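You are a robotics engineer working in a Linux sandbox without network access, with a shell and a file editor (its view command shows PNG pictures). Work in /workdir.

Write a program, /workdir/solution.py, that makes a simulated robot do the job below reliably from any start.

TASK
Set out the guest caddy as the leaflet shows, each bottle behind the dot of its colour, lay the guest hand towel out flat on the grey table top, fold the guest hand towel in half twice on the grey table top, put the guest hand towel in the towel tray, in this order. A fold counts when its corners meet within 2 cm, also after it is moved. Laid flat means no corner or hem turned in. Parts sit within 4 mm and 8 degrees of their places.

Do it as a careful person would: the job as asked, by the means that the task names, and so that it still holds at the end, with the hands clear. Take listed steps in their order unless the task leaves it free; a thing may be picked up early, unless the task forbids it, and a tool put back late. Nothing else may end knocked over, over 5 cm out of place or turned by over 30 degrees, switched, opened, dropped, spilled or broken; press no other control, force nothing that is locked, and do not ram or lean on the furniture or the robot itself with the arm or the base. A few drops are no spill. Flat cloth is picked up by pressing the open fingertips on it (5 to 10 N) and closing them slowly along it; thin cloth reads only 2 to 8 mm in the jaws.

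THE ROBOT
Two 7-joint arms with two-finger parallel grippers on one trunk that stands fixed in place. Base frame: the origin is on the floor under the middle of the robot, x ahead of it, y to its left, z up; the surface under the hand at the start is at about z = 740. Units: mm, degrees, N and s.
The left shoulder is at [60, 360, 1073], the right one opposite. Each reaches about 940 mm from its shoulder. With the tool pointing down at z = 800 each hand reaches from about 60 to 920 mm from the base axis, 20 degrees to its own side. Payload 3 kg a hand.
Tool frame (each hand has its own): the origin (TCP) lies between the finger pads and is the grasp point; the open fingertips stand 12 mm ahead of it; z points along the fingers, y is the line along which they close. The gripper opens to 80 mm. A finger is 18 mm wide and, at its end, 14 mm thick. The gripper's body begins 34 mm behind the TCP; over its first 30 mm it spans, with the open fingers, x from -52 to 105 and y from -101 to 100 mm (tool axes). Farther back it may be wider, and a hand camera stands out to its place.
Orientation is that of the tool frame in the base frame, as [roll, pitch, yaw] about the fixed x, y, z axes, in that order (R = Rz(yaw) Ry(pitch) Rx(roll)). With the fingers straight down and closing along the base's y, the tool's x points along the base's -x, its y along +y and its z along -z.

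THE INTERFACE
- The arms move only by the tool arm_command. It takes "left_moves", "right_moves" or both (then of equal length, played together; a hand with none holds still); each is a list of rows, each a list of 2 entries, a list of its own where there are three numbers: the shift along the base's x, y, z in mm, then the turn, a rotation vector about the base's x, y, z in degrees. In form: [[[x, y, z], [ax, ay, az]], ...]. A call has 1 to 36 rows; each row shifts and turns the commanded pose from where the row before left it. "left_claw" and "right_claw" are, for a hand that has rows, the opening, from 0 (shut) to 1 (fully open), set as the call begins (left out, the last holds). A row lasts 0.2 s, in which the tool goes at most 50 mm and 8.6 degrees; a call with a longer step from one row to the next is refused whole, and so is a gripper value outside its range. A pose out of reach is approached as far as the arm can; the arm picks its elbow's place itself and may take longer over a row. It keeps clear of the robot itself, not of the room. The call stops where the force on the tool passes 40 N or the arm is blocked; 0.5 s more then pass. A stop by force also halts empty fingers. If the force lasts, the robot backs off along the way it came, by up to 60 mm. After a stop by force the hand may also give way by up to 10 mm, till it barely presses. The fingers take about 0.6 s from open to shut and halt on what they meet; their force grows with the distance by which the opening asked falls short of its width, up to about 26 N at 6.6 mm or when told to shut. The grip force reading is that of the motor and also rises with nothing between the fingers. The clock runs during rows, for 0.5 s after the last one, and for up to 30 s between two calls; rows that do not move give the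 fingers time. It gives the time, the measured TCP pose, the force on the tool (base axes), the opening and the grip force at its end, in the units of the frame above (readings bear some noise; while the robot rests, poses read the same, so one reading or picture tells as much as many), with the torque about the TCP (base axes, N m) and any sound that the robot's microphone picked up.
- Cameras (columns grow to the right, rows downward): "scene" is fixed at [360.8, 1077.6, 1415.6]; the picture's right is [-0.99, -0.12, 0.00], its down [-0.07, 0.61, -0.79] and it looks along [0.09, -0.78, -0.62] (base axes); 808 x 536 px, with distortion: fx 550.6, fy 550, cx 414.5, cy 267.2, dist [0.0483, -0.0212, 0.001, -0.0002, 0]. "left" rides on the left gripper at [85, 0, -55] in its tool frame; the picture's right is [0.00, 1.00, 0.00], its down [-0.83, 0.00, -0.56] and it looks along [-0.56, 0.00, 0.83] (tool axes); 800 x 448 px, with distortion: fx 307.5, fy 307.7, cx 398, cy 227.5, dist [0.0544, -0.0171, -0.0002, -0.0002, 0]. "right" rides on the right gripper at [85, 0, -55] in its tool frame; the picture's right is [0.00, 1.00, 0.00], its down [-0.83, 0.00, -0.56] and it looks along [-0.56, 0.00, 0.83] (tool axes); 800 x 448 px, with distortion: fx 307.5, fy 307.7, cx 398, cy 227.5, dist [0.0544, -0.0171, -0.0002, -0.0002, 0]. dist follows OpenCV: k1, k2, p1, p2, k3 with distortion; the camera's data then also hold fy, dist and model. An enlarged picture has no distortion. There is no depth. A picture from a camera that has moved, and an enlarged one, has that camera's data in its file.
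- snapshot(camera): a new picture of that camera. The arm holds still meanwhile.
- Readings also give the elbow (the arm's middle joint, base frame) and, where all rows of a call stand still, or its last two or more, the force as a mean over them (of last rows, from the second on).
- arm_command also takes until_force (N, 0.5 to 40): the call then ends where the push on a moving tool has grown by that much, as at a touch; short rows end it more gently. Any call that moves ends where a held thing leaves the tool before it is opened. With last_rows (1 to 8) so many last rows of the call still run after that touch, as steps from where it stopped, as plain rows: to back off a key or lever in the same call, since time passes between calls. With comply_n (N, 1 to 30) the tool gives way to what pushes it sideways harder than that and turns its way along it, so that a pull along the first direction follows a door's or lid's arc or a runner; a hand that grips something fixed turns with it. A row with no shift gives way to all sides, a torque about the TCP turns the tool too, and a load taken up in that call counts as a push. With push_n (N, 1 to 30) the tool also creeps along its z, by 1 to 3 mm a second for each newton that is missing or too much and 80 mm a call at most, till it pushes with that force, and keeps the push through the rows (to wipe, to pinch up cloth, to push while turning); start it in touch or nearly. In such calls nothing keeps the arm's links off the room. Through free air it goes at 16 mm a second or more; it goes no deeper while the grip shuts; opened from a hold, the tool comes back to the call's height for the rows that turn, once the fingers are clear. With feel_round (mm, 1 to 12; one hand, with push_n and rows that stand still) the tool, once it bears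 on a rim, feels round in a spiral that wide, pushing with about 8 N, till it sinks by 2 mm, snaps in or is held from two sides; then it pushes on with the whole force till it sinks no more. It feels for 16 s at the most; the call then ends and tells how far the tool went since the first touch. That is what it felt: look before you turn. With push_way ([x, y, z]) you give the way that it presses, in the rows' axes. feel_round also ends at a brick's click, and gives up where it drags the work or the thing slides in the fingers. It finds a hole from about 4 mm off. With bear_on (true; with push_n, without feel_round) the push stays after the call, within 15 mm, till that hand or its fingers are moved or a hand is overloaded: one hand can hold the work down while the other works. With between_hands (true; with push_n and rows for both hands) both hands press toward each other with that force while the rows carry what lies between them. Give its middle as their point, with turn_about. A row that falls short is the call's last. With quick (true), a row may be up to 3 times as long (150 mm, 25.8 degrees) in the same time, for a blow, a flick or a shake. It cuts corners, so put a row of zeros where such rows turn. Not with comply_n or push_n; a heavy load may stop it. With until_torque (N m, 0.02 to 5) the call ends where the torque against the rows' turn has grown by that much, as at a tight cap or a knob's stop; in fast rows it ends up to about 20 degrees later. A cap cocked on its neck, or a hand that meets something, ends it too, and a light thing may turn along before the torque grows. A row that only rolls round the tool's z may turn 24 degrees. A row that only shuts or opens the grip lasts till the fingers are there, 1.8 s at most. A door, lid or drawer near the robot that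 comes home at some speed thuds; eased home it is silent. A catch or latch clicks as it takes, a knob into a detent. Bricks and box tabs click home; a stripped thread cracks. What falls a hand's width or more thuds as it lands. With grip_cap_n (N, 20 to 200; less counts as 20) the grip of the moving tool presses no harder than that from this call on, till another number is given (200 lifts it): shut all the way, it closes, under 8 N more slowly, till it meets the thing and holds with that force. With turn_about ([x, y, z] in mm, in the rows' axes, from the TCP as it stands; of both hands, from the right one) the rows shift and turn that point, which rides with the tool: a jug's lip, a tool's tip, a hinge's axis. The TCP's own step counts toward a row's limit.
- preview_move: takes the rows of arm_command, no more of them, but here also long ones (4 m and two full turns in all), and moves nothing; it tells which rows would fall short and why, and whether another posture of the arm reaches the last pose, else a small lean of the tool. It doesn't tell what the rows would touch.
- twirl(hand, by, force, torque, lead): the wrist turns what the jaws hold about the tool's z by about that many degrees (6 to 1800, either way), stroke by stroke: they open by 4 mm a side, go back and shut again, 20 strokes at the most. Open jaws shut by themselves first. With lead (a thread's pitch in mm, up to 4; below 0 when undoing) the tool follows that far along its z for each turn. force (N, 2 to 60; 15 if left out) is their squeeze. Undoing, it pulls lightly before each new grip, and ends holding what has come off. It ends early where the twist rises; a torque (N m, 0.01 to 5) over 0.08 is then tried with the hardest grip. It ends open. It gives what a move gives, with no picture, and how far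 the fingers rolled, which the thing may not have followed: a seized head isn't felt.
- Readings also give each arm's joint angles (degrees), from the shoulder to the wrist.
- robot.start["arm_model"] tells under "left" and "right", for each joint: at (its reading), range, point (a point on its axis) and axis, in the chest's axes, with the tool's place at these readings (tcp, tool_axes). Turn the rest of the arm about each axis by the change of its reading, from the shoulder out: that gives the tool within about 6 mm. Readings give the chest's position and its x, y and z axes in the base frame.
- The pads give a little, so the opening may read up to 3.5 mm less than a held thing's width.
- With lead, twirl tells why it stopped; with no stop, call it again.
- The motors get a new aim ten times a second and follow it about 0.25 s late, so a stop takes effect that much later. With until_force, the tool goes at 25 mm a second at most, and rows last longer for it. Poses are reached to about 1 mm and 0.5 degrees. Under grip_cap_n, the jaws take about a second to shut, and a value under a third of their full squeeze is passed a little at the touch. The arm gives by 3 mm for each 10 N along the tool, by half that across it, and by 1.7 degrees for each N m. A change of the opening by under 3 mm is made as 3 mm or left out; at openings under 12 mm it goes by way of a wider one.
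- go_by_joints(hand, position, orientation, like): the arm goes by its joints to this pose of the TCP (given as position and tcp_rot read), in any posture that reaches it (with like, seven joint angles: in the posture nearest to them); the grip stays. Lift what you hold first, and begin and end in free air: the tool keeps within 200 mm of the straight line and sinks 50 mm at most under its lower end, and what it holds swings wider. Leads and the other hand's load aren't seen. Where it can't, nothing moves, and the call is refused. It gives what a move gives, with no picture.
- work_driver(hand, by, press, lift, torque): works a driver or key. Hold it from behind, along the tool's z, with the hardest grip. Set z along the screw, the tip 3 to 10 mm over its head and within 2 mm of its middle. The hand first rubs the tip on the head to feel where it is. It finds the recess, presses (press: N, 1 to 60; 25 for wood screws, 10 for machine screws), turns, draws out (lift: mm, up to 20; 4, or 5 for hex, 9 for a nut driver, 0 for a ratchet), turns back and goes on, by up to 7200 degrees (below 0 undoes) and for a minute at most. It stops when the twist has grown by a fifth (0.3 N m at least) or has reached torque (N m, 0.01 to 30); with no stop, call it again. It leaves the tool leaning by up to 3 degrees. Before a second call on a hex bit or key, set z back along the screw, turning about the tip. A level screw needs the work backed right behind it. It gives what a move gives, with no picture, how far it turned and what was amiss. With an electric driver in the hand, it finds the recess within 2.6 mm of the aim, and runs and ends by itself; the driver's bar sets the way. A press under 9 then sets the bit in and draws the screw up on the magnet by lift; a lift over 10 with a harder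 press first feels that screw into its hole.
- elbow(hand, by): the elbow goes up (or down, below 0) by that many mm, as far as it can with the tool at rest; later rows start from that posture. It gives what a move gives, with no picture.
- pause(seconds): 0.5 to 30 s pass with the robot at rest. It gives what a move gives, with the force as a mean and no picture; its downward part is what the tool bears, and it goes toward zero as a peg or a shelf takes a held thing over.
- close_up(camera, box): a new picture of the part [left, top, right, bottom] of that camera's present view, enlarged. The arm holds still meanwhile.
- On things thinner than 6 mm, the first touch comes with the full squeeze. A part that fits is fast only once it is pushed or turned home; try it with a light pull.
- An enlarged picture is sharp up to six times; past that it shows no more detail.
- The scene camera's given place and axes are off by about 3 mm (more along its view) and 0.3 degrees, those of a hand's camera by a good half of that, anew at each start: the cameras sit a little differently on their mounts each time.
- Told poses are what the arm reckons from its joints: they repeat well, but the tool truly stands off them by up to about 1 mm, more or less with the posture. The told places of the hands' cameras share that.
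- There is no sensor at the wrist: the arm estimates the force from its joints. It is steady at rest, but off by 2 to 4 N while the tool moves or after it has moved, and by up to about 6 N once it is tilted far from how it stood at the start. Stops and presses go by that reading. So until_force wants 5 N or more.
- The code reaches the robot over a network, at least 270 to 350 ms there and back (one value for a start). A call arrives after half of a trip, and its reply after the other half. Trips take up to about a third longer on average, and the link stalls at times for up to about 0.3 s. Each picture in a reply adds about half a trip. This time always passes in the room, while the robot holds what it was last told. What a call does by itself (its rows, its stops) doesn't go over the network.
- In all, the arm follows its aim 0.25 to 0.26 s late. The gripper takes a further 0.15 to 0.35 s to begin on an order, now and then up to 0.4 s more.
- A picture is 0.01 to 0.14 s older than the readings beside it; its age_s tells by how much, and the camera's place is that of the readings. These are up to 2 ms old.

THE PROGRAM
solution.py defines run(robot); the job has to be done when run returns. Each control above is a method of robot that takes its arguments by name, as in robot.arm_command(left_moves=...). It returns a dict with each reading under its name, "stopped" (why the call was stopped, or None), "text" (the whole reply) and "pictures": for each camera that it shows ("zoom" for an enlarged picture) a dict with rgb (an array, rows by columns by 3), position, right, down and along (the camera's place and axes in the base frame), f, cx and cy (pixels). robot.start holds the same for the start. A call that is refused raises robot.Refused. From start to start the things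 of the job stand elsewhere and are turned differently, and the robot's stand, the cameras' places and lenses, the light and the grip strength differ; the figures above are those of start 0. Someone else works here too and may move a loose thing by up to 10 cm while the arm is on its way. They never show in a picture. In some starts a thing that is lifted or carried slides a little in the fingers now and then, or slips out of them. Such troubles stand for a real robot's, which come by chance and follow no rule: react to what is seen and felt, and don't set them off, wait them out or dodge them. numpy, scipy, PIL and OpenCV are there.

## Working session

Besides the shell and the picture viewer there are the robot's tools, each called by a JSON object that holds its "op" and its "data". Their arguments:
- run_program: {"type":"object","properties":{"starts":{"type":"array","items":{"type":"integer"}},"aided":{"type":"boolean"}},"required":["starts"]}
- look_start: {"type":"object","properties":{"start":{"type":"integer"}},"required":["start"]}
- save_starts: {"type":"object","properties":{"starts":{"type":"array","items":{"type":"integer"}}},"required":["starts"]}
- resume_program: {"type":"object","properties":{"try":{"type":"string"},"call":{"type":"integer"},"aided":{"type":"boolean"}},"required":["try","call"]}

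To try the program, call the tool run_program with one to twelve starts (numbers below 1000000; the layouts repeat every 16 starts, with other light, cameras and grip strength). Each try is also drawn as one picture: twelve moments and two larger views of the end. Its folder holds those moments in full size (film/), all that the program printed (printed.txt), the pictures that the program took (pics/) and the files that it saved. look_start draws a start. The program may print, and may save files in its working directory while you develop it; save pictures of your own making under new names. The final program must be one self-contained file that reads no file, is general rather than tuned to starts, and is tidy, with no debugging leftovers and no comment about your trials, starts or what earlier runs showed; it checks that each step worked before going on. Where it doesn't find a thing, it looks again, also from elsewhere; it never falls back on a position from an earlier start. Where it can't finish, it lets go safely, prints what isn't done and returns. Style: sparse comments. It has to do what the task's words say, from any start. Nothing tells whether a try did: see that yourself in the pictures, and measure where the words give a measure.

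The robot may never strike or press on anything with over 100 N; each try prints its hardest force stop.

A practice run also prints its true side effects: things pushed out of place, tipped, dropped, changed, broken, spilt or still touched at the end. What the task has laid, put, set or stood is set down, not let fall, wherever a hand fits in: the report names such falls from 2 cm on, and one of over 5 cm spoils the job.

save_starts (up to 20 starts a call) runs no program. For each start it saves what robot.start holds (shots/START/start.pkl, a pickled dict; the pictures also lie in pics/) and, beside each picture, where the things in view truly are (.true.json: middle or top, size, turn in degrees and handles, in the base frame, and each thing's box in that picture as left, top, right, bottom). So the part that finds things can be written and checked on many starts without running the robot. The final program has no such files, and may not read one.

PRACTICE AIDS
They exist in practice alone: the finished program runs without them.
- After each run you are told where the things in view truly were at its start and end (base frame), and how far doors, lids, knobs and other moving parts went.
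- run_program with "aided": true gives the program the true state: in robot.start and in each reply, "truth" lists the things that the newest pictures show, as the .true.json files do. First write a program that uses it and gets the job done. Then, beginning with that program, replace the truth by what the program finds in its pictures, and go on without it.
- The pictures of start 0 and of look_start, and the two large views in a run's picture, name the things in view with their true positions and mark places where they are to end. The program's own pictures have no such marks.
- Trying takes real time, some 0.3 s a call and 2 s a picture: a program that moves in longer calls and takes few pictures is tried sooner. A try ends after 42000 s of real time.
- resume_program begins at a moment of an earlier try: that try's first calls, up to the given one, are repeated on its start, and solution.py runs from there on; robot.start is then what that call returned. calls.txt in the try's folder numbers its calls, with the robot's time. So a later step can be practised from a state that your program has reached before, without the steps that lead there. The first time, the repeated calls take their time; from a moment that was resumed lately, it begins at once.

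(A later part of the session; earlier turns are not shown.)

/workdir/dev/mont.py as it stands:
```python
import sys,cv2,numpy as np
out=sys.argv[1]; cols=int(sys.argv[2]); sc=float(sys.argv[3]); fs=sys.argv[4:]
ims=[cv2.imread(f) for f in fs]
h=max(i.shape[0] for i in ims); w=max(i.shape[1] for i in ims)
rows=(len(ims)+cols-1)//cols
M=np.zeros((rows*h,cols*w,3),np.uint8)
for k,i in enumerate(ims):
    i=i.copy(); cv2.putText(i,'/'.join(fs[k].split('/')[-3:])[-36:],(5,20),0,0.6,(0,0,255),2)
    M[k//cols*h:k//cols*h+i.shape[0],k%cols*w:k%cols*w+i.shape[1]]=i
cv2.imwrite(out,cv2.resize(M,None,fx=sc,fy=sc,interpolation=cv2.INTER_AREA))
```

{"op": "run_program", "data": {"starts": [9,6,11,1,7,10,13,14,3], "aided": true}}

```text
start 9: the program ran to its end; ended at 64 s after 30 calls; force stops 0; side effects: none; picture: runs/006_start9/film.png
truly, at the start (base frame, mm): guest shampoo bottle middle [537.0, -326.0, 786.0], turned -88.0 degrees; guest conditioner bottle middle [518.0, -406.0, 786.0], turned -104.0 degrees; guest lotion bottle middle [649.0, -196.0, 786.0], turned -76.0 degrees; guest beaker middle [404.0, -519.0, 783.0], turned -141.0 degrees; guest soap dish middle [461.0, -320.0, 748.0], turned -79.0 degrees; guest soap middle [451.0, -432.0, 751.0], turned -84.0 degrees; guest toothbrush middle [380.0, -380.0, 761.0], turned -10.0 degrees; guest hand towel middle [541.0, -4.0, 762.0], its own corners [[577.0, -67.0, 743.0], [646.0, 13.0, 743.0], [619.0, 90.0, 743.0], [368.0, 39.0, 750.0]], 31% lying open; grey table top top [688.0, 0.0, 740.0], turned -90.0 degrees; towel tray top [629.0, 373.0, 746.0], turned -69.0 degrees; guest caddy middle [642.0, -360.0, 757.0], turned -90.0 degrees; toothbrush rest middle [386.0, -357.0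, 749.0], turned -100.0 degrees; towel tray middle [629.0, 373.0, 757.0], turned -69.0 degrees; caddy leaflet middle [885.0, -298.0, 873.0], turned -94.0 degrees
truly, at the end (base frame, mm): guest shampoo bottle middle [537.0, -326.0, 786.0], turned -88.0 degrees; guest conditioner bottle middle [518.0, -406.0, 786.0], turned -104.0 degrees; guest lotion bottle middle [649.0, -196.0, 786.0], turned -76.0 degrees; guest beaker middle [404.0, -519.0, 783.0], turned -141.0 degrees; guest soap dish middle [461.0, -320.0, 748.0], turned -79.0 degrees; guest soap middle [451.0, -432.0, 751.0], turned -84.0 degrees; guest toothbrush middle [380.0, -380.0, 761.0], turned -10.0 degrees; guest hand towel middle [583.0, -108.0, 755.0], its own corners [[459.0, -188.0, 772.0], [519.0, -23.0, 743.0], [560.0, -233.0, 743.0], [820.0, -126.0, 749.0]], 39% lying open; grey table top top [688.0, 0.0, 740.0], turned -90.0 degrees; towel tray top [629.0, 373.0, 746.0], turned -69.0 degrees; toothbrush rest middle [386.0, -357.0, 749.0], turned -100.0 degrees; guest caddy middle [642.0, -360.0, 757.0], turned -90.0 degrees
start 0 0.0 ([[577, -67, 743], [646, 13, 743], [619, 90, 743], [368, 39, 750]], 0.31, 810.0)
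shut right 9.9 [387.7, 34.7, 755.7, -14.1, -0.2, 0.2] F [0.5, -1.5, 5.8] gap 3.1 23.1
dragged 105 22.3 ([[577, -67, 743], [646, 13, 743], [492, 131, 745], [397, -122, 754]], 0.33, 810.0)
shut right 32.6 [415.9, -113.8, 755.8, 24.4, -0.0, 0.1] F [-2.6, -2.4, 6.2] gap 2.9 22.6
shut left 36.3 [500.4, 112.1, 755.9, -65.7, -0.3, -0.2] F [-0.8, -1.1, 5.6] gap 0.0 17.6
up 200 41.3 ([[373, -99, 803], [508, -22, 743], [454, -148, 885], [420, -124, 1172]], 0.16, 1172.0)
 left 44.4 [420.6, 151.5, 1168.8, -89.9, 0.2, -0.1] F [0.2, -0.7, -1.8] gap 0.0 18.1
 right 44.4 [420.3, -112.5, 1169.5, 90.2, -0.1, 0.0] F [0.1, -0.7, -1.8] gap 2.6 23.1
 left 46.9 [419.8, 155.9, 1170.2, -89.9, 0.2, -0.1] F [1.2, -1.1, -0.3] gap 0.0 17.8
 right 46.9 [420.3, -116.3, 1170.3, 89.6, -0.1, -0.0] F [-0.7, -0.1, -1.9] gap 2.6 23.1
 left 49.5 [419.6, 160.4, 1170.1, -89.9, -0.5, -0.0] F [0.0, -0.8, -1.5] gap 0.0 18.0
 right 49.5 [420.0, -119.8, 1169.0, 90.0, -0.1, -0.0] F [-0.1, -0.8, -0.5] gap 2.6 23.1
taut 245 49.5 ([[358, -129, 805], [508, -22, 743], [450, -156, 882], [420, -139, 1171]], 0.17, 1171.0)
end 322 63.3 ([[459, -188, 772], [519, -23, 743], [560, -233, 743], [820, -126, 749]], 0.39, 785.0)

start 6: the program ran to its end; ended at 62 s after 30 calls; force stops 0; side effects: none; picture: runs/006_start6/film.png
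truly, at the start (base frame, mm): guest shampoo bottle middle [527.0, -347.0, 786.0], turned -116.0 degrees; guest conditioner bottle middle [572.0, -422.0, 786.0], turned -62.0 degrees; guest lotion bottle middle [544.0, -259.0, 786.0], turned -116.0 degrees; guest beaker middle [485.0, -512.0, 783.0], turned -132.0 degrees; guest soap dish middle [505.0, -194.0, 748.0], turned -174.0 degrees; guest soap middle [613.0, -581.0, 751.0], turned -149.0 degrees; guest toothbrush middle [460.0, -369.0, 761.0], turned 8.0 degrees; guest hand towel middle [559.0, 25.0, 762.0], its own corners [[569.0, -43.0, 743.0], [658.0, 7.0, 743.0], [660.0, 98.0, 743.0], [413.0, 118.0, 752.0]], 30% lying open; grey table top top [738.0, 0.0, 740.0], turned -90.0 degrees; towel tray top [644.0, 352.0, 746.0], turned -68.0 degrees; toothbrush rest middle [458.0, -345.0, 749.0], turned -82.0 degrees; guest caddy middle [692.0, -360.0, 757.0], turned -90.0 degrees; towel tray middle [644.0, 352.0, 757.0], turned -68.0 degrees
truly, at the end (base frame, mm): guest shampoo bottle middle [527.0, -347.0, 786.0], turned -116.0 degrees; guest conditioner bottle middle [572.0, -422.0, 786.0], turned -62.0 degrees; guest lotion bottle middle [544.0, -259.0, 786.0], turned -116.0 degrees; guest beaker middle [485.0, -512.0, 783.0], turned -132.0 degrees; guest soap dish middle [505.0, -194.0, 748.0], turned -174.0 degrees; guest soap middle [613.0, -581.0, 751.0], turned -149.0 degrees; guest toothbrush middle [460.0, -369.0, 761.0], turned 8.0 degrees; guest hand towel middle [602.0, -85.0, 756.0], its own corners [[698.0, -183.0, 743.0], [648.0, 11.0, 743.0], [631.0, -160.0, 743.0], [423.0, -150.0, 785.0]], 34% lying open; grey table top top [738.0, 0.0, 740.0], turned -90.0 degrees; towel tray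 top [644.0, 352.0, 746.0], turned -68.0 degrees; toothbrush rest middle [458.0, -345.0, 749.0], turned -82.0 degrees; guest caddy middle [692.0, -360.0, 757.0], turned -90.0 degrees
start 0 0.0 ([[569, -43, 743], [658, 7, 743], [660, 98, 743], [413, 118, 752]], 0.3, 809.0)
shut right 9.8 [431.6, 108.8, 756.4, -32.5, 0.0, 0.2] F [-0.5, -1.2, 5.5] gap 3.0 22.2
  NOTE 22.2 left hand out of reach, approached as far as the arm can row 12 (row 12: the arm is stretched; short by 10.0 mm and 0.0 degrees)
  SHORT 22.2 11 {'left': (array([ 647.,   24., 1113.,    0.,   24.,   -0.]), array([ 652.,   15., 1114.,    0.,   25.,    0.]), [23.2, 50.4, 7.1, 34.0, 7.0, 117.2, 31.0])}
dragged 101 22.2 ([[570, -43, 743], [661, 11, 743], [435, 144, 743], [449, -134, 754]], 0.36, 807.0)
shut right 32.7 [462.3, -117.7, 755.9, 47.8, -0.2, 0.1] F [-1.6, -1.7, 6.2] gap 2.8 21.8
shut left 36.1 [448.5, 130.7, 756.3, -42.3, -0.4, -0.3] F [-0.5, -0.5, 6.1] gap 0.0 17.8
up 196 41.2 ([[795, -132, 811], [646, 10, 743], [759, -156, 889], [689, -127, 1174]], 0.18, 1174.0)
 left 44.2 [689.7, 147.1, 1170.2, -90.1, 0.1, 0.0] F [1.1, -0.2, 0.5] gap 0.0 17.5
 right 44.2 [690.4, -116.7, 1170.1, 90.3, -0.1, 0.3] F [-0.5, -2.1, 0.2] gap 2.8 21.8
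 left 46.6 [690.4, 151.0, 1169.8, -90.1, 0.1, 0.0] F [1.5, -1.4, -0.8] gap 0.0 17.0
 right 46.6 [690.0, -120.9, 1169.9, 89.7, 0.3, -0.0] F [-0.6, -1.0, -0.8] gap 2.8 22.4
 left 49.1 [690.2, 155.2, 1169.9, -89.6, 0.0, 0.0] F [-0.1, -0.4, 1.2] gap 0.0 17.5
 right 49.1 [689.6, -125.2, 1170.1, 90.2, 0.0, -0.4] F [1.1, -1.5, -0.7] gap 2.8 22.2
taut 238 49.1 ([[745, -190, 806], [647, 11, 743], [700, -183, 884], [690, -142, 1174]], 0.18, 1174.0)
  NOTE 60.9 left hand out of reach, approached as far as the arm can row 9 (row 9: the arm is stretched; short by 10.0 mm and 1.0 degrees)
  SHORT 60.9 10 {'left': (array([ 6.460e+02,  1.800e+01,  1.107e+03, -1.000e+00,  2.500e+01,
       -0.000e+00]), array([ 652.,   15., 1114.,    0.,   25.,    0.]), [25.4, 53.0, 3.1, 29.9, 9.7, 118.9, 29.5]), 'right': (array([ 421., -386., 1000.,    0.,    0.,    1.]), array([ 420., -385., 1000.,    0.,    0.,    0.]), [-20.5, -28.6, 16.7, 157.4, 10.9, 50.9, -12.7])}
end 301 60.9 ([[698, -183, 743], [648, 11, 743], [631, -160, 743], [423, -150, 785]], 0.34, 785.0)

start 11: the program ran to its end; ended at 68 s after 30 calls; force stops 0; side effects: none; picture: runs/006_start11/film.png
truly, at the start (base frame, mm): guest shampoo bottle middle [463.0, -386.0, 786.0], turned -68.0 degrees; guest conditioner bottle middle [537.0, -498.0, 786.0], turned 90.0 degrees; guest lotion bottle middle [633.0, -244.0, 786.0], turned -102.0 degrees; guest beaker middle [435.0, -598.0, 783.0], turned -54.0 degrees; guest soap dish middle [478.0, -240.0, 748.0], turned -113.0 degrees; guest soap middle [613.0, -631.0, 751.0], turned 162.0 degrees; guest toothbrush middle [398.0, -417.0, 761.0], turned -5.0 degrees; guest hand towel middle [600.0, -21.0, 762.0], its own corners [[631.0, -82.0,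 743.0], [697.0, -12.0, 743.0], [682.0, 71.0, 743.0], [441.0, 39.0, 752.0]], 29% lying open; grey table top top [688.0, -50.0, 740.0], turned -90.0 degrees; towel tray top [575.0, 299.0, 746.0], turned -113.0 degrees; guest caddy middle [642.0, -410.0, 757.0], turned -90.0 degrees; toothbrush rest middle [401.0, -393.0, 749.0], turned -95.0 degrees; towel tray middle [575.0, 299.0, 757.0], turned -113.0 degrees; caddy leaflet middle [870.0, -447.0, 873.0], turned -94.0 degrees
truly, at the end (base frame, mm): guest shampoo bottle middle [463.0, -386.0, 786.0], turned -68.0 degrees; guest conditioner bottle middle [537.0, -498.0, 786.0], turned 90.0 degrees; guest lotion bottle middle [633.0, -244.0, 786.0], turned -102.0 degrees; guest beaker middle [435.0, -598.0, 783.0], turned -54.0 degrees; guest soap dish middle [478.0, -240.0, 748.0], turned -113.0 degrees; guest soap middle [613.0, -631.0, 751.0], turned 162.0 degrees; guest toothbrush middle [398.0, -417.0, 761.0], turned -5.0 degrees; guest hand towel middle [645.0, -8.0, 744.0], its own corners [[449.0, -153.0, 745.0], [448.0, 144.0, 743.0], [779.0, 128.0, 749.0], [763.0, -159.0, 753.0]], 86% lying open; grey table top top [688.0, -50.0, 740.0], turned -90.0 degrees; towel tray top [575.0, 299.0, 746.0], turned -113.0 degrees; toothbrush rest middle [401.0, -393.0, 749.0], turned -95.0 degrees; guest caddy middle [642.0, -410.0, 757.0], turned -90.0 degrees
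start 0 0.0 ([[631, -82, 743], [697, -12, 743], [682, 71, 743], [441, 39, 752]], 0.29, 809.0)
shut right 8.9 [460.0, 32.4, 755.7, -20.3, 0.0, 0.3] F [-1.3, 0.9, 5.7] gap 2.8 35.4
dragged 98 21.6 ([[631, -81, 743], [697, -12, 743], [468, 105, 743], [399, -175, 750]], 0.46, 805.0)
shut right 36.6 [416.6, -164.6, 755.9, 31.2, 0.0, -0.0] F [-1.0, -1.1, 5.1] gap 4.2 11.0
shut left 40.3 [477.4, 86.8, 755.5, -58.9, -0.5, -0.4] F [-0.1, -0.6, 5.6] gap 3.5 36.3
up 222 45.3 ([[455, -146, 772], [411, 134, 797], [419, 124, 1155], [420, -166, 1162]], 0.15, 1169.0)
 left 48.5 [420.5, 111.3, 1170.0, -90.3, -0.1, 0.1] F [1.3, -3.5, -1.2] gap 3.5 36.2
 right 48.5 [419.2, -151.5, 1169.9, 90.2, 0.3, 0.1] F [-1.7, 1.4, -0.8] gap 3.1 7.9
 left 51.0 [420.4, 116.0, 1170.7, -90.2, -0.3, 0.0] F [0.8, -3.5, -0.5] gap 3.5 35.9
 right 51.0 [420.4, -155.8, 1169.8, 89.9, -0.1, 0.0] F [-0.1, 2.8, 0.1] gap 3.1 8.0
 left 53.4 [420.0, 118.8, 1169.7, -89.6, 0.1, -0.3] F [1.7, -6.5, -1.3] gap 3.5 36.3
 right 53.4 [419.6, -159.3, 1169.6, 89.9, -0.2, 0.0] F [0.2, 5.9, -0.8] gap 3.5 8.2
taut 280 53.4 ([[443, -142, 771], [389, 141, 796], [418, 121, 1146], [421, -179, 1160]], 0.09, 1170.0)
end 357 67.8 ([[449, -153, 745], [448, 144, 743], [779, 128, 749], [763, -159, 753]], 0.86, 765.0)

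start 1: the program ran to its end; ended at 67 s after 30 calls; force stops 0; side effects: none; picture: runs/006_start1/film.png
truly, at the start (base frame, mm): guest shampoo bottle middle [536.0, -304.0, 786.0], turned -77.0 degrees; guest conditioner bottle middle [527.0, -399.0, 786.0], turned -119.0 degrees; guest lotion bottle middle [709.0, -120.0, 786.0], turned 60.0 degrees; guest beaker middle [669.0, -528.0, 783.0], turned -93.0 degrees; guest soap dish middle [504.0, -160.0, 748.0], turned -106.0 degrees; guest soap middle [586.0, -470.0, 751.0], turned -98.0 degrees; guest toothbrush middle [471.0, -354.0, 761.0], turned 4.0 degrees; guest hand towel middle [665.0, 56.0, 762.0], its own corners [[708.0, -6.0, 743.0], [769.0, 61.0, 743.0], [714.0, 187.0, 743.0], [489.0, 79.0, 751.0]], 32% lying open; grey table top top [738.0, 0.0, 740.0], turned -90.0 degrees; towel tray top [702.0, 367.0, 746.0], turned -100.0 degrees; toothbrush rest middle [470.0, -330.0, 749.0], turned -86.0 degrees; towel tray middle [702.0, 367.0, 757.0], turned -100.0 degrees; guest caddy middle [692.0, -360.0, 757.0], turned -90.0 degrees
truly, at the end (base frame, mm): guest shampoo bottle middle [536.0, -304.0, 786.0], turned -77.0 degrees; guest conditioner bottle middle [527.0, -399.0, 786.0], turned -119.0 degrees; guest lotion bottle middle [709.0, -120.0, 786.0], turned 60.0 degrees; guest beaker middle [669.0, -528.0, 783.0], turned -93.0 degrees; guest soap dish middle [504.0, -160.0, 748.0], turned -106.0 degrees; guest soap middle [586.0, -470.0, 751.0], turned -98.0 degrees; guest toothbrush middle [471.0, -354.0, 761.0], turned 4.0 degrees; guest hand towel middle [599.0, -78.0, 755.0], its own corners [[745.0, -74.0, 743.0], [591.0, -43.0, 743.0], [531.0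, -39.0, 743.0], [413.0, -85.0, 743.0]], 38% lying open; grey table top top [738.0, 0.0, 740.0], turned -90.0 degrees; towel tray top [702.0, 367.0, 746.0], turned -100.0 degrees; toothbrush rest middle [470.0, -330.0, 749.0], turned -86.0 degrees; guest caddy middle [692.0, -360.0, 757.0], turned -90.0 degrees
start 0 0.0 ([[708, -6, 743], [769, 61, 743], [714, 187, 743], [489, 79, 751]], 0.32, 819.0)
shut right 14.2 [509.4, 78.6, 756.0, -7.4, -0.2, -0.0] F [-0.1, 0.0, 5.9] gap 4.8 4.9
dragged 115 26.6 ([[708, -6, 743], [770, 63, 744], [521, 191, 743], [452, -89, 754]], 0.48, 817.0)
shut right 38.6 [469.6, -78.3, 755.9, 31.2, -0.3, 0.3] F [0.2, 0.0, 5.9] gap 3.6 24.2
shut left 42.1 [530.4, 173.9, 756.2, -58.9, 0.0, 0.0] F [-0.3, -0.3, 5.9] gap 4.0 24.1
  STOP 46.2 stopped in row 10 (left hand): the held thing left the tool; the commanded pose is now the measured one
  NOTE 46.2 stopped in row 10 (left hand) the held thing left the tool; the commanded pose is now the measured one
  SHORT 46.2 108 {'left': (array([ 648.,  181., 1071.,  -81.,   -0.,    0.]), array([ 690.,  185., 1170.,  -90.,    0.,    0.]), [6.2, 11.6, 11.5, 103.7, -2.3, 64.6, -62.9]), 'right': (array([ 648.,  -62., 1071.,   81.,   -0.,   -0.]), array([ 690.,  -65., 1170.,   90.,    0.,    0.]), [-3.4, 23.2, 36.1, 92.0, -14.3, 69.1, -45.3])}
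up 228 46.2 ([[738, 8, 743], [564, 57, 743], [574, -26, 790], [646, -78, 1069]], 0.25, 1069.0)
 left 49.9 [690.0, 192.6, 1169.6, -90.0, -0.2, 0.0] F [1.0, 0.4, 1.1] gap 0.0 18.5
 right 49.9 [689.9, -72.2, 1169.8, 89.9, -0.2, -0.1] F [0.7, 0.9, -0.2] gap 2.2 23.7
 left 52.5 [690.2, 195.9, 1170.3, -90.1, 0.3, 0.3] F [0.7, -0.5, 1.4] gap 0.0 19.1
 right 52.5 [690.3, -76.0, 1169.9, 90.3, 0.2, 0.2] F [1.3, 1.1, 0.7] gap 2.2 23.9
 left 55.1 [689.9, 199.7, 1170.2, -90.1, -0.2, 0.0] F [0.2, -0.7, 0.9] gap 0.0 18.1
 right 55.1 [689.8, -80.1, 1169.7, 89.8, -0.2, -0.1] F [-0.2, 0.4, -0.2] gap 2.2 24.0
taut 278 55.1 ([[758, -79, 768], [591, -43, 743], [618, -52, 892], [690, -96, 1169]], 0.18, 1169.0)
end 344 66.6 ([[745, -74, 743], [591, -43, 743], [531, -39, 743], [413, -85, 743]], 0.38, 795.0)

start 7: the program ran to its end; ended at 64 s after 30 calls; force stops 0; side effects: none; picture: runs/006_start7/film.png
truly, at the start (base frame, mm): guest shampoo bottle middle [518.0, -238.0, 786.0], turned -74.0 degrees; guest conditioner bottle middle [457.0, -206.0, 786.0], turned -107.0 degrees; guest lotion bottle middle [632.0, -84.0, 786.0], turned -81.0 degrees; guest beaker middle [518.0, -423.0, 783.0], turned -135.0 degrees; guest soap dish middle [443.0, -83.0, 748.0], turned -19.0 degrees; guest soap middle [459.0, -317.0, 751.0], turned -97.0 degrees; guest toothbrush middle [390.0, -254.0, 761.0], turned 3.0 degrees; guest hand towel middle [560.0, 168.0, 761.0], its own corners [[583.0, 101.0, 743.0], [658.0, 166.0, 743.0], [643.0, 267.0, 743.0], [399.0, 240.0, 750.0]], 31% lying open; grey table top top [688.0, 100.0, 740.0], turned -90.0 degrees; towel tray top [634.0, 421.0, 746.0], turned -79.0 degrees; toothbrush rest middle [390.0, -230.0, 749.0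], turned -87.0 degrees; guest caddy middle [642.0, -260.0, 757.0], turned -90.0 degrees; towel tray middle [634.0, 421.0, 757.0], turned -79.0 degrees; caddy leaflet middle [878.0, -207.0, 873.0], turned -90.0 degrees
truly, at the end (base frame, mm): guest shampoo bottle middle [518.0, -238.0, 786.0], turned -74.0 degrees; guest conditioner bottle middle [457.0, -206.0, 786.0], turned -107.0 degrees; guest lotion bottle middle [633.0, -84.0, 786.0], turned -83.0 degrees; guest beaker middle [518.0, -423.0, 783.0], turned -135.0 degrees; guest soap dish middle [443.0, -83.0, 748.0], turned -19.0 degrees; guest soap middle [459.0, -317.0, 751.0], turned -97.0 degrees; guest toothbrush middle [390.0, -254.0, 761.0], turned 3.0 degrees; guest hand towel middle [566.0, -11.0, 754.0], its own corners [[434.0, -66.0, 765.0], [491.0, 99.0, 743.0], [597.0, -29.0, 743.0], [800.0, -29.0, 750.0]], 39% lying open; grey table top top [688.0, 100.0, 740.0], turned -90.0 degrees; towel tray top [634.0, 421.0, 746.0], turned -79.0 degrees; toothbrush rest middle [390.0, -230.0, 749.0], turned -87.0 degrees; guest caddy middle [642.0, -260.0, 757.0], turned -90.0 degrees
start 0 0.0 ([[583, 101, 743], [658, 166, 743], [643, 267, 743], [399, 240, 750]], 0.31, 807.0)
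shut right 9.2 [417.2, 231.7, 755.4, -24.2, 0.0, 0.4] F [0.2, -0.9, 6.9] gap 2.7 41.1
dragged 99 22.0 ([[585, 97, 743], [654, 170, 743], [404, 255, 743], [408, -35, 754]], 0.42, 806.0)
shut right 32.1 [421.5, -19.7, 756.0, 46.0, -0.3, 0.3] F [-0.7, -1.8, 7.0] gap 2.7 40.8
shut left 36.0 [418.7, 240.5, 756.1, -44.1, -0.1, 0.0] F [-0.6, 1.1, 6.0] gap 0.0 31.8
up 192 40.4 ([[365, -5, 790], [499, 94, 743], [478, -54, 889], [420, -27, 1171]], 0.16, 1171.0)
 left 43.4 [419.7, 246.9, 1169.6, -90.2, -0.2, -0.3] F [0.6, -1.6, -0.6] gap 0.0 32.4
 right 43.4 [419.6, -16.9, 1170.7, 90.0, 0.0, -0.2] F [1.6, -0.8, 0.1] gap 2.7 40.9
 left 45.8 [420.7, 250.8, 1169.7, -90.2, 0.2, 0.0] F [-0.4, -1.7, -0.8] gap 0.0 32.4
 right 45.8 [419.9, -20.7, 1169.3, 89.9, -0.2, 0.2] F [0.6, -0.4, 0.0] gap 2.7 41.4
 left 48.3 [419.3, 255.1, 1169.5, -89.7, -0.0, 0.4] F [0.0, -1.8, -0.6] gap 0.0 32.0
 right 48.3 [420.4, -25.3, 1170.1, 90.2, 0.2, 0.5] F [0.5, -0.2, 0.5] gap 2.7 40.8
taut 240 48.3 ([[356, -52, 792], [498, 95, 743], [480, -50, 886], [420, -42, 1171]], 0.17, 1171.0)
  NOTE 53.7 right hand out of reach, approached as far as the arm can row 19 (row 19: the arm is stretched; short by 18.0 mm and 1.0 degrees)
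  SHORT 53.7 18 {'left': (array([ 800.,  247.,  761., -135.,   -0.,   -0.]), array([ 800.,  247.,  760., -135.,    0.,    0.]), [6.7, 61.0, 2.8, 69.3, -3.0, 50.2, -125.0]), 'right': (array([784., -17., 768., 133.,   0.,  -0.]), array([800., -17., 760., 135.,   0.,   0.]), [20.0, 84.9, 20.5, 25.2, -21.5, 71.2, -104.4])}
end 313 63.0 ([[434, -66, 765], [491, 99, 743], [597, -29, 743], [800, -29, 750]], 0.39, 778.0)

start 10: the program ran to its end; ended at 62 s after 30 calls; force stops 0; side effects: none; picture: runs/006_start10/film.png
truly, at the start (base frame, mm): guest shampoo bottle middle [525.0, -312.0, 786.0], turned -56.0 degrees; guest conditioner bottle middle [574.0, -410.0, 786.0], turned -112.0 degrees; guest lotion bottle middle [462.0, -221.0, 786.0], turned 67.0 degrees; guest beaker middle [473.0, -513.0, 783.0], turned -128.0 degrees; guest soap dish middle [558.0, -151.0, 748.0], turned 177.0 degrees; guest soap middle [648.0, -562.0, 751.0], turned -40.0 degrees; guest toothbrush middle [443.0, -365.0, 761.0], turned -14.0 degrees; guest hand towel middle [576.0, -14.0, 762.0], its own corners [[592.0, -81.0, 743.0], [677.0, -26.0, 743.0], [666.0, 76.0, 743.0], [423.0, 66.0, 747.0]], 29% lying open; grey table top top [738.0, 0.0, 740.0], turned -90.0 degrees; towel tray top [710.0, 375.0, 746.0], turned -68.0 degrees; toothbrush rest middle [450.0, -342.0, 749.0], turned -104.0 degrees; guest caddy middle [692.0, -360.0, 757.0], turned -90.0 degrees; towel tray middle [710.0, 375.0, 757.0], turned -68.0 degrees
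truly, at the end (base frame, mm): guest shampoo bottle middle [525.0, -312.0, 786.0], turned -56.0 degrees; guest conditioner bottle middle [574.0, -410.0, 786.0], turned -112.0 degrees; guest lotion bottle middle [462.0, -221.0, 786.0], turned 67.0 degrees; guest beaker middle [473.0, -513.0, 783.0], turned -128.0 degrees; guest soap dish middle [558.0, -151.0, 748.0], turned 177.0 degrees; guest soap middle [648.0, -562.0, 751.0], turned -40.0 degrees; guest toothbrush middle [443.0, -365.0, 761.0], turned -14.0 degrees; guest hand towel middle [619.0, -63.0, 757.0], its own corners [[603.0, -147.0, 743.0], [683.0, -37.0, 743.0], [659.0, -63.0, 756.0], [411.0, -98.0, 753.0]], 36% lying open; grey table top top [738.0, 0.0, 740.0], turned -90.0 degrees; towel tray top [710.0, 375.0, 746.0], turned -68.0 degrees; toothbrush rest middle [450.0, -342.0, 749.0], turned -104.0 degrees; guest caddy middle [692.0, -360.0, 757.0], turned -90.0 degrees
start 0 0.0 ([[592, -81, 743], [677, -26, 743], [666, 76, 743], [423, 66, 747]], 0.29, 811.0)
shut right 9.2 [440.9, 56.9, 756.4, -27.8, 0.0, 0.3] F [2.0, 0.7, 5.6] gap 3.0 29.6
dragged 105 22.5 ([[592, -81, 743], [676, -26, 743], [549, 142, 755], [437, -104, 751]], 0.32, 810.0)
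shut right 32.8 [455.5, -97.2, 759.8, 20.6, -0.4, 0.3] F [2.3, 0.1, 5.7] gap 2.6 29.5
shut left 36.3 [556.0, 123.6, 755.9, -69.5, -0.1, -0.2] F [-2.6, -1.0, 6.4] gap 0.0 23.2
up 212 42.2 ([[653, -159, 808], [687, -34, 743], [745, -82, 882], [689, -106, 1168]], 0.14, 1171.0)
 left 45.1 [690.3, 171.6, 1169.3, -90.1, -0.1, 0.0] F [-2.1, -0.9, -0.5] gap 0.0 23.4
 right 45.1 [690.2, -91.7, 1170.6, 90.3, -0.1, -0.4] F [2.3, 1.3, 0.3] gap 2.6 29.9
 left 47.6 [690.1, 175.6, 1170.0, -89.7, 0.0, -0.1] F [-0.9, -0.7, 0.5] gap 0.0 22.9
 right 47.6 [689.9, -96.7, 1170.1, 90.2, -0.3, 0.1] F [1.6, 2.0, 0.9] gap 2.6 30.1
 left 50.1 [689.7, 180.5, 1169.9, -90.2, 0.0, -0.1] F [-0.4, -1.7, -0.2] gap 0.0 23.1
 right 50.1 [689.8, -99.6, 1170.0, 89.9, 0.4, -0.1] F [2.5, 4.1, 0.8] gap 2.6 29.7
taut 256 50.1 ([[620, -139, 807], [686, -35, 743], [730, -114, 880], [689, -120, 1168]], 0.15, 1171.0)
end 315 61.7 ([[603, -147, 743], [683, -37, 743], [659, -63, 756], [411, -98, 753]], 0.36, 799.0)

start 13: the program ran to its end; ended at 20 s after 33 calls; force stops 0; side effects: none; picture: runs/006_start13/film.png
truly, at the start (base frame, mm): guest shampoo bottle middle [350.0, -200.0, 786.0], turned -107.0 degrees; guest conditioner bottle middle [384.0, -343.0, 786.0], turned 98.0 degrees; guest lotion bottle middle [425.0, -22.0, 786.0], turned -17.0 degrees; guest beaker middle [564.0, -435.0, 783.0], turned 168.0 degrees; guest soap dish middle [242.0, -96.0, 748.0], turned -101.0 degrees; guest soap middle [296.0, -398.0, 751.0], turned -89.0 degrees; guest toothbrush middle [235.0, -243.0, 761.0], turned 5.0 degrees; guest hand towel middle [417.0, 142.0, 761.0], its own corners [[420.0, 74.0, 743.0], [514.0, 119.0, 743.0], [526.0, 203.0, 743.0], [281.0, 246.0, 749.0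]], 31% lying open; grey table top top [538.0, 100.0, 740.0], turned -90.0 degrees; towel tray top [393.0, 394.0, 746.0], turned -75.0 degrees; guest caddy middle [492.0, -260.0, 757.0], turned -90.0 degrees; caddy leaflet middle [745.0, -130.0, 873.0], turned -85.0 degrees; towel tray middle [393.0, 394.0, 757.0], turned -75.0 degrees; toothbrush rest middle [235.0, -219.0, 749.0], turned -85.0 degrees
truly, at the end (base frame, mm): guest shampoo bottle middle [350.0, -200.0, 786.0], turned -107.0 degrees; guest conditioner bottle middle [384.0, -343.0, 786.0], turned 98.0 degrees; guest lotion bottle middle [425.0, -22.0, 786.0], turned -17.0 degrees; guest beaker middle [564.0, -435.0, 783.0], turned 168.0 degrees; guest soap dish middle [242.0, -96.0, 748.0], turned -101.0 degrees; guest soap middle [296.0, -398.0, 751.0], turned -89.0 degrees; guest toothbrush middle [235.0, -243.0, 761.0], turned 5.0 degrees; guest hand towel middle [417.0, 142.0, 761.0], its own corners [[420.0, 74.0, 743.0], [514.0, 119.0, 743.0], [526.0, 203.0, 743.0], [281.0, 246.0, 749.0]], 31% lying open; grey table top top [538.0, 100.0, 740.0], turned -90.0 degrees; towel tray top [393.0, 394.0, 746.0], turned -75.0 degrees; guest caddy middle [492.0, -260.0, 757.0], turned -90.0 degrees; caddy leaflet middle [745.0, -130.0, 873.0], turned -85.0 degrees; toothbrush rest middle [235.0, -219.0, 749.0], turned -85.0 degrees; towel tray middle [393.0, 394.0, 757.0], turned -75.0 degrees
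ool turned by [-23.0, 19.0, 4.0] degrees about the base axes)
right 125 20 -20 152 [ 0.31  0.35 -0.88] right hand would fall short: row 4, 5 (row 4: joint 4, 7 at its end (1 is at the shoulder); short by 48.0 mm and 0.0 degrees; no clear posture reaches the last pose from here)
right 125 20 10 169 [-0.2   0.32 -0.93] right hand would fall short: row 4, 5 (row 4: joint 4 at its end (1 is at the shoulder); short by 25.0 mm and 0.0 degrees; no clear posture reaches the last pose from here; it does with the tool turned by [-11.0, 8.0, 5.0] degrees about the base axes)
place 5 70 531 every row is in reach
place 5 90 461 every row is in reach
place 5 110 390 every row is in reach
place 15 70 514 every row is in reach
place 15 90 446 every row is in reach
place 15 110 377 every row is in reach
place 25 70 495 every row is in reach
place 25 90 431 every row is in reach
place 25 110 367 every row is in reach
vertical 330 every row is in reach
vertical 300 right hand would fall short: row 3, 4 (row 3: joint 4 at its end (1 is at the shoulder); short by 20.0 mm and 0.0 degrees; another posture of the arm reaches the last pose)
vertical 280 right hand would fall short: row 3, 4 (row 3: joint 4 at its end (1 is at the shoulder); short by 44.0 mm and 0.0 degrees; another posture of the arm reaches the last pose)
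vertical 260 right hand would fall short: row 3, 4 (row 3: joint 4 at its end (1 is at the shoulder); short by 59.0 mm and 0.0 degrees; no clear posture reaches the last pose from here; it does with the tool turned by [-11.0, 11.0, 0.0] degrees about the base axes)
vertical 240 right hand would fall short: row 3, 4 (row 3: joint 4 at its end (1 is at the shoulder); short by 81.0 mm and 0.0 degrees; no clear posture reaches the last pose from here; it does with the tool turned by [0.0, 15.0, 0.0] degrees about the base axes)
vertical 220 right hand would fall short: row 3, 4 (row 3: joint 4 at its end (1 is at the shoulder); short by 97.0 mm and 0.0 degrees; no clear posture reaches the last pose from here; it does with the tool turned by [0.0, 30.0, 0.0] degrees about the base axes)
left 95.0 661 663 left hand would fall short: row 3, 4, 5, 6, 7, 8 (row 3: the arm would meet the other arm; short by 19.0 mm and 6.0 degrees; another posture of the arm reaches the last pose)
left -265.0 661 663 left hand would fall short: row 6, 7, 8, 11, 12 (row 6: the arm would meet the other arm; short by 6.0 mm and 4.0 degrees; another posture of the arm reaches the last pose)

start 14: the program ran to its end; ended at 20 s after 33 calls; force stops 0; side effects: none; picture: runs/006_start14/film.png
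truly, at the start (base frame, mm): guest shampoo bottle middle [348.0, -100.0, 786.0], turned -17.0 degrees; guest conditioner bottle middle [383.0, -300.0, 786.0], turned -146.0 degrees; guest lotion bottle middle [438.0, -33.0, 786.0], turned 175.0 degrees; guest beaker middle [305.0, -399.0, 783.0], turned -75.0 degrees; guest soap dish middle [352.0, -14.0, 748.0], turned -147.0 degrees; guest soap middle [342.0, -167.0, 751.0], turned 94.0 degrees; guest toothbrush middle [287.0, -214.0, 761.0], turned 0.0 degrees; guest hand towel middle [445.0, 213.0, 761.0], its own corners [[448.0, 145.0, 743.0], [541.0, 188.0, 743.0], [555.0, 268.0, 743.0], [309.0, 320.0, 748.0]], 30% lying open; grey table top top [588.0, 150.0, 740.0], turned -90.0 degrees; towel tray top [449.0, 557.0, 746.0], turned -61.0 degrees; guest caddy middle [542.0, -210.0, 757.0], turned -90.0 degrees; caddy leaflet middle [765.0, -162.0, 873.0], turned -89.0 degrees; toothbrush rest middle [288.0, -190.0, 749.0], turned -90.0 degrees; towel tray middle [449.0, 557.0, 757.0], turned -61.0 degrees
truly, at the end (base frame, mm): guest shampoo bottle middle [348.0, -100.0, 786.0], turned -17.0 degrees; guest conditioner bottle middle [383.0, -300.0, 786.0], turned -146.0 degrees; guest lotion bottle middle [438.0, -33.0, 786.0], turned 175.0 degrees; guest beaker middle [305.0, -399.0, 783.0], turned -75.0 degrees; guest soap dish middle [352.0, -14.0, 748.0], turned -147.0 degrees; guest soap middle [342.0, -167.0, 751.0], turned 94.0 degrees; guest toothbrush middle [287.0, -214.0, 761.0], turned 0.0 degrees; guest hand towel middle [445.0, 213.0, 761.0], its own corners [[448.0, 145.0, 743.0], [541.0, 188.0, 743.0], [555.0, 268.0, 743.0], [309.0, 320.0, 748.0]], 30% lying open; grey table top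 top [588.0, 150.0, 740.0], turned -90.0 degrees; towel tray top [449.0, 557.0, 746.0], turned -61.0 degrees; guest caddy middle [542.0, -210.0, 757.0], turned -90.0 degrees; toothbrush rest middle [288.0, -190.0, 749.0], turned -90.0 degrees; caddy leaflet middle [765.0, -162.0, 873.0], turned -89.0 degrees
 arm would meet the robot's body; short by 20.0 mm and 0.0 degrees; another posture of the arm reaches the last pose)
right 125 10 10 210 [-0.17  0.17 -0.97] every row is in reach
right 125 20 0 186 [ 0.    0.34 -0.94] every row is in reach
right 125 20 -10 176 [ 0.17  0.34 -0.93] every row is in reach
right 125 20 -20 181 [ 0.34  0.32 -0.88] right hand would fall short: row 4 (row 4: the arm would meet the robot's body; short by 17.0 mm and 0.0 degrees; another posture of the arm reaches the last pose)
right 125 20 10 208 [-0.17  0.34 -0.93] every row is in reach
place 5 70 596 every row is in reach
place 5 90 526 every row is in reach
place 5 110 454 every row is in reach
place 15 70 579 every row is in reach
place 15 90 511 every row is in reach
place 15 110 441 every row is in reach
place 25 70 560 every row is in reach
place 25 90 497 every row is in reach
place 25 110 431 every row is in reach
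vertical 330 every row is in reach
vertical 300 right hand would fall short: row 3, 4 (row 3: joint 4 at its end (1 is at the shoulder); short by 20.0 mm and 0.0 degrees; another posture of the arm reaches the last pose)
vertical 280 right hand would fall short: row 3, 4 (row 3: joint 4 at its end (1 is at the shoulder); short by 36.0 mm and 0.0 degrees; another posture of the arm reaches the last pose)
vertical 260 right hand would fall short: row 3, 4 (row 3: joint 4 at its end (1 is at the shoulder); short by 58.0 mm and 0.0 degrees; no clear posture reaches the last pose from here; it does with the tool turned by [-11.0, 11.0, 0.0] degrees about the base axes)
vertical 240 right hand would fall short: row 3, 4 (row 3: joint 4 at its end (1 is at the shoulder); short by 81.0 mm and 0.0 degrees; no clear posture reaches the last pose from here; it does with the tool turned by [0.0, 15.0, 0.0] degrees about the base axes)
vertical 220 right hand would fall short: row 3, 4 (row 3: joint 4 at its end (1 is at the shoulder); short by 97.0 mm and 0.0 degrees; no clear posture reaches the last pose from here; it does with the tool turned by [0.0, 30.0, 0.0] degrees about the base axes)
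left 90.0 645 656 left hand would fall short: row 4, 5, 6, 7 (row 4: the arm would meet the other arm; short by 66.0 mm and 25.0 degrees; another posture of the arm reaches the last pose)
left -270.0 645 656 left hand would fall short: row 10, 11 (row 10: joint 2, 7 at its end (1 is at the shoulder); short by 17.0 mm and 5.0 degrees; another posture of the arm reaches the last pose)

start 3: the program ran to its end; ended at 23 s after 33 calls; force stops 0; side effects: none; picture: runs/006_start3/film.png
truly, at the start (base frame, mm): guest shampoo bottle middle [403.0, -168.0, 786.0], turned -92.0 degrees; guest conditioner bottle middle [491.0, -310.0, 786.0], turned -75.0 degrees; guest lotion bottle middle [489.0, -104.0, 786.0], turned 80.0 degrees; guest beaker middle [482.0, -374.0, 783.0], turned 179.0 degrees; guest soap dish middle [374.0, -439.0, 748.0], turned 0.0 degrees; guest soap middle [457.0, -239.0, 751.0], turned -39.0 degrees; guest toothbrush middle [331.0, -274.0, 761.0], turned -35.0 degrees; guest hand towel middle [467.0, 102.0, 761.0], its own corners [[466.0, 32.0, 743.0], [560.0, 66.0, 743.0], [583.0, 159.0, 743.0], [339.0, 221.0, 748.0]], 30% lying open; grey table top top [638.0, 100.0, 740.0], turned -90.0 degrees; towel tray top [488.0, 505.0, 746.0], turned -81.0 degrees; guest caddy middle [592.0, -260.0, 757.0], turned -90.0 degrees; caddy leaflet middle [802.0, -173.0, 873.0], turned -92.0 degrees; toothbrush rest middle [345.0, -255.0, 749.0], turned -125.0 degrees; towel tray middle [488.0, 505.0, 757.0], turned -81.0 degrees
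truly, at the end (base frame, mm): guest shampoo bottle middle [403.0, -168.0, 786.0], turned -92.0 degrees; guest conditioner bottle middle [491.0, -310.0, 786.0], turned -75.0 degrees; guest lotion bottle middle [489.0, -104.0, 786.0], turned 80.0 degrees; guest beaker middle [482.0, -374.0, 783.0], turned 179.0 degrees; guest soap dish middle [374.0, -439.0, 748.0], turned 0.0 degrees; guest soap middle [457.0, -239.0, 751.0], turned -39.0 degrees; guest toothbrush middle [331.0, -274.0, 761.0], turned -35.0 degrees; guest hand towel middle [467.0, 102.0, 761.0], its own corners [[466.0, 32.0, 743.0], [560.0, 66.0, 743.0], [583.0, 159.0, 743.0], [339.0, 221.0, 748.0]], 30% lying open; grey table top top [638.0, 100.0, 740.0], turned -90.0 degrees; towel tray top [488.0, 505.0, 746.0], turned -81.0 degrees; toothbrush rest middle [345.0, -255.0, 749.0], turned -125.0 degrees; guest caddy middle [592.0, -260.0, 757.0], turned -90.0 degrees; caddy leaflet middle [802.0, -173.0, 873.0], turned -92.0 degrees
0 178 [ 0.24  0.04 -0.97] every row is in reach
right 125 10 -20 178 [ 0.37 -0.06 -0.93] every row is in reach
right 125 10 10 200 [-0.04  0.24 -0.97] every row is in reach
right 125 20 0 179 [ 0.2   0.28 -0.94] every row is in reach
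right 125 20 -10 179 [ 0.34  0.18 -0.93] every row is in reach
right 125 20 -20 188 [ 0.46  0.07 -0.88] right hand would fall short: row 3 (row 3: the arm would meet the robot's body; short by 28.0 mm and 0.0 degrees; another posture of the arm reaches the last pose)
right 125 20 10 192 [ 0.05  0.38 -0.93] every row is in reach
place 5 70 620 every row is in reach
place 5 90 548 every row is in reach
place 5 110 476 every row is in reach
place 15 70 605 every row is in reach
place 15 90 535 every row is in reach
place 15 110 466 every row is in reach
place 25 70 588 every row is in reach
place 25 90 522 every row is in reach
place 25 110 458 every row is in reach
vertical 330 every row is in reach
vertical 300 right hand would fall short: row 3, 4 (row 3: joint 4 at its end (1 is at the shoulder); short by 20.0 mm and 0.0 degrees; another posture of the arm reaches the last pose)
vertical 280 right hand would fall short: row 3, 4 (row 3: joint 4 at its end (1 is at the shoulder); short by 42.0 mm and 0.0 degrees; another posture of the arm reaches the last pose)
vertical 260 right hand would fall short: row 3, 4 (row 3: joint 4 at its end (1 is at the shoulder); short by 58.0 mm and 0.0 degrees; no clear posture reaches the last pose from here; it does with the tool turned by [-11.0, 11.0, 0.0] degrees about the base axes)
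vertical 240 right hand would fall short: row 3, 4 (row 3: joint 4 at its end (1 is at the shoulder); short by 81.0 mm and 0.0 degrees; no clear posture reaches the last pose from here; it does with the tool turned by [0.0, 15.0, 0.0] degrees about the base axes)
vertical 220 right hand would fall short: row 3, 4 (row 3: joint 4 at its end (1 is at the shoulder); short by 97.0 mm and 0.0 degrees; no clear posture reaches the last pose from here; it does with the tool turned by [0.0, 30.0, 0.0] degrees about the base axes)
left 55.0 676 725 left hand would fall short: row 3, 4, 5, 6, 9 (row 3: the arm would meet the other arm; short by 50.0 mm and 12.0 degrees; no clear posture reaches the last pose from here)
left -305.0 676 725 left hand would fall short: row 11, 12, 13 (row 11: joint 2, 7 at its end (1 is at the shoulder); short by 13.0 mm and 4.0 degrees; no clear posture reaches the last pose from here)
```

```bash
cd /workdir; f=""; for s in 7 6 9 10 1; do f="$f $(ls runs/006_start$s/pics/*left.png | sed -n 2p)"; done; python3 dev/mont.py dev/a.png 2 1 $f $(ls runs/006_start11/pics/*.png | tail -n +4); grep -h "^right 125" runs/006_start13/printed.txt | cut -c1-170
```

```text
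right 125 0 0 150 [ 0.  0. -1.] right hand would fall short: row 3, 4 (row 3: joint 4 at its end (1 is at the shoulder); short by 47.0 mm and 0.0 degrees; no clear postur
right 125 0 -10 143 [ 0.17  0.02 -0.98] right hand would fall short: row 4, 5 (row 4: the arm would meet the robot's body; short by 35.0 mm and 0.0 degrees; no clear post
right 125 0 -20 150 [ 0.34  0.03 -0.94] right hand would fall short: row 4, 5 (row 4: the arm would meet the robot's body; short by 25.0 mm and 0.0 degrees; no clear post
right 125 0 10 170 [-0.17 -0.02 -0.98] right hand would fall short: row 4 (row 4: joint 4 at its end (1 is at the shoulder); short by 24.0 mm and 0.0 degrees; another pos
right 125 10 0 148 [-0.02  0.17 -0.98] right hand would fall short: row 4, 5 (row 4: joint 4 at its end (1 is at the shoulder); short by 51.0 mm and 0.0 degrees; no clear
right 125 10 -10 144 [ 0.16  0.19 -0.97] right hand would fall short: row 4, 5 (row 4: the arm would meet the robot's body; short by 18.0 mm and 0.0 degrees; no clear pos
right 125 10 -20 157 [ 0.33  0.19 -0.93] right hand would fall short: row 4, 5 (row 4: the arm would meet the robot's body; short by 67.0 mm and 0.0 degrees; no clear pos
right 125 10 10 167 [-0.19  0.16 -0.97] right hand would fall short: row 4, 5 (row 4: joint 4 at its end (1 is at the shoulder); short by 27.0 mm and 0.0 degrees; no clea
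right 125 20 0 149 [-0.03  0.34 -0.94] right hand would fall short: row 4, 5 (row 4: joint 4 at its end (1 is at the shoulder); short by 48.0 mm and 0.0 degrees; no clear
right 125 20 -10 144 [ 0.14  0.35 -0.93] right hand would fall short: row 4, 5 (row 4: the arm would meet the robot's body; short by 40.0 mm and 0.0 degrees; no clear pos
right 125 20 -20 152 [ 0.31  0.35 -0.88] right hand would fall short: row 4, 5 (row 4: joint 4, 7 at its end (1 is at the shoulder); short by 48.0 mm and 0.0 degrees; no 
right 125 20 10 169 [-0.2   0.32 -0.93] right hand would fall short: row 4, 5 (row 4: joint 4 at its end (1 is at the shoulder); short by 25.0 mm and 0.0 degrees; no clea
```

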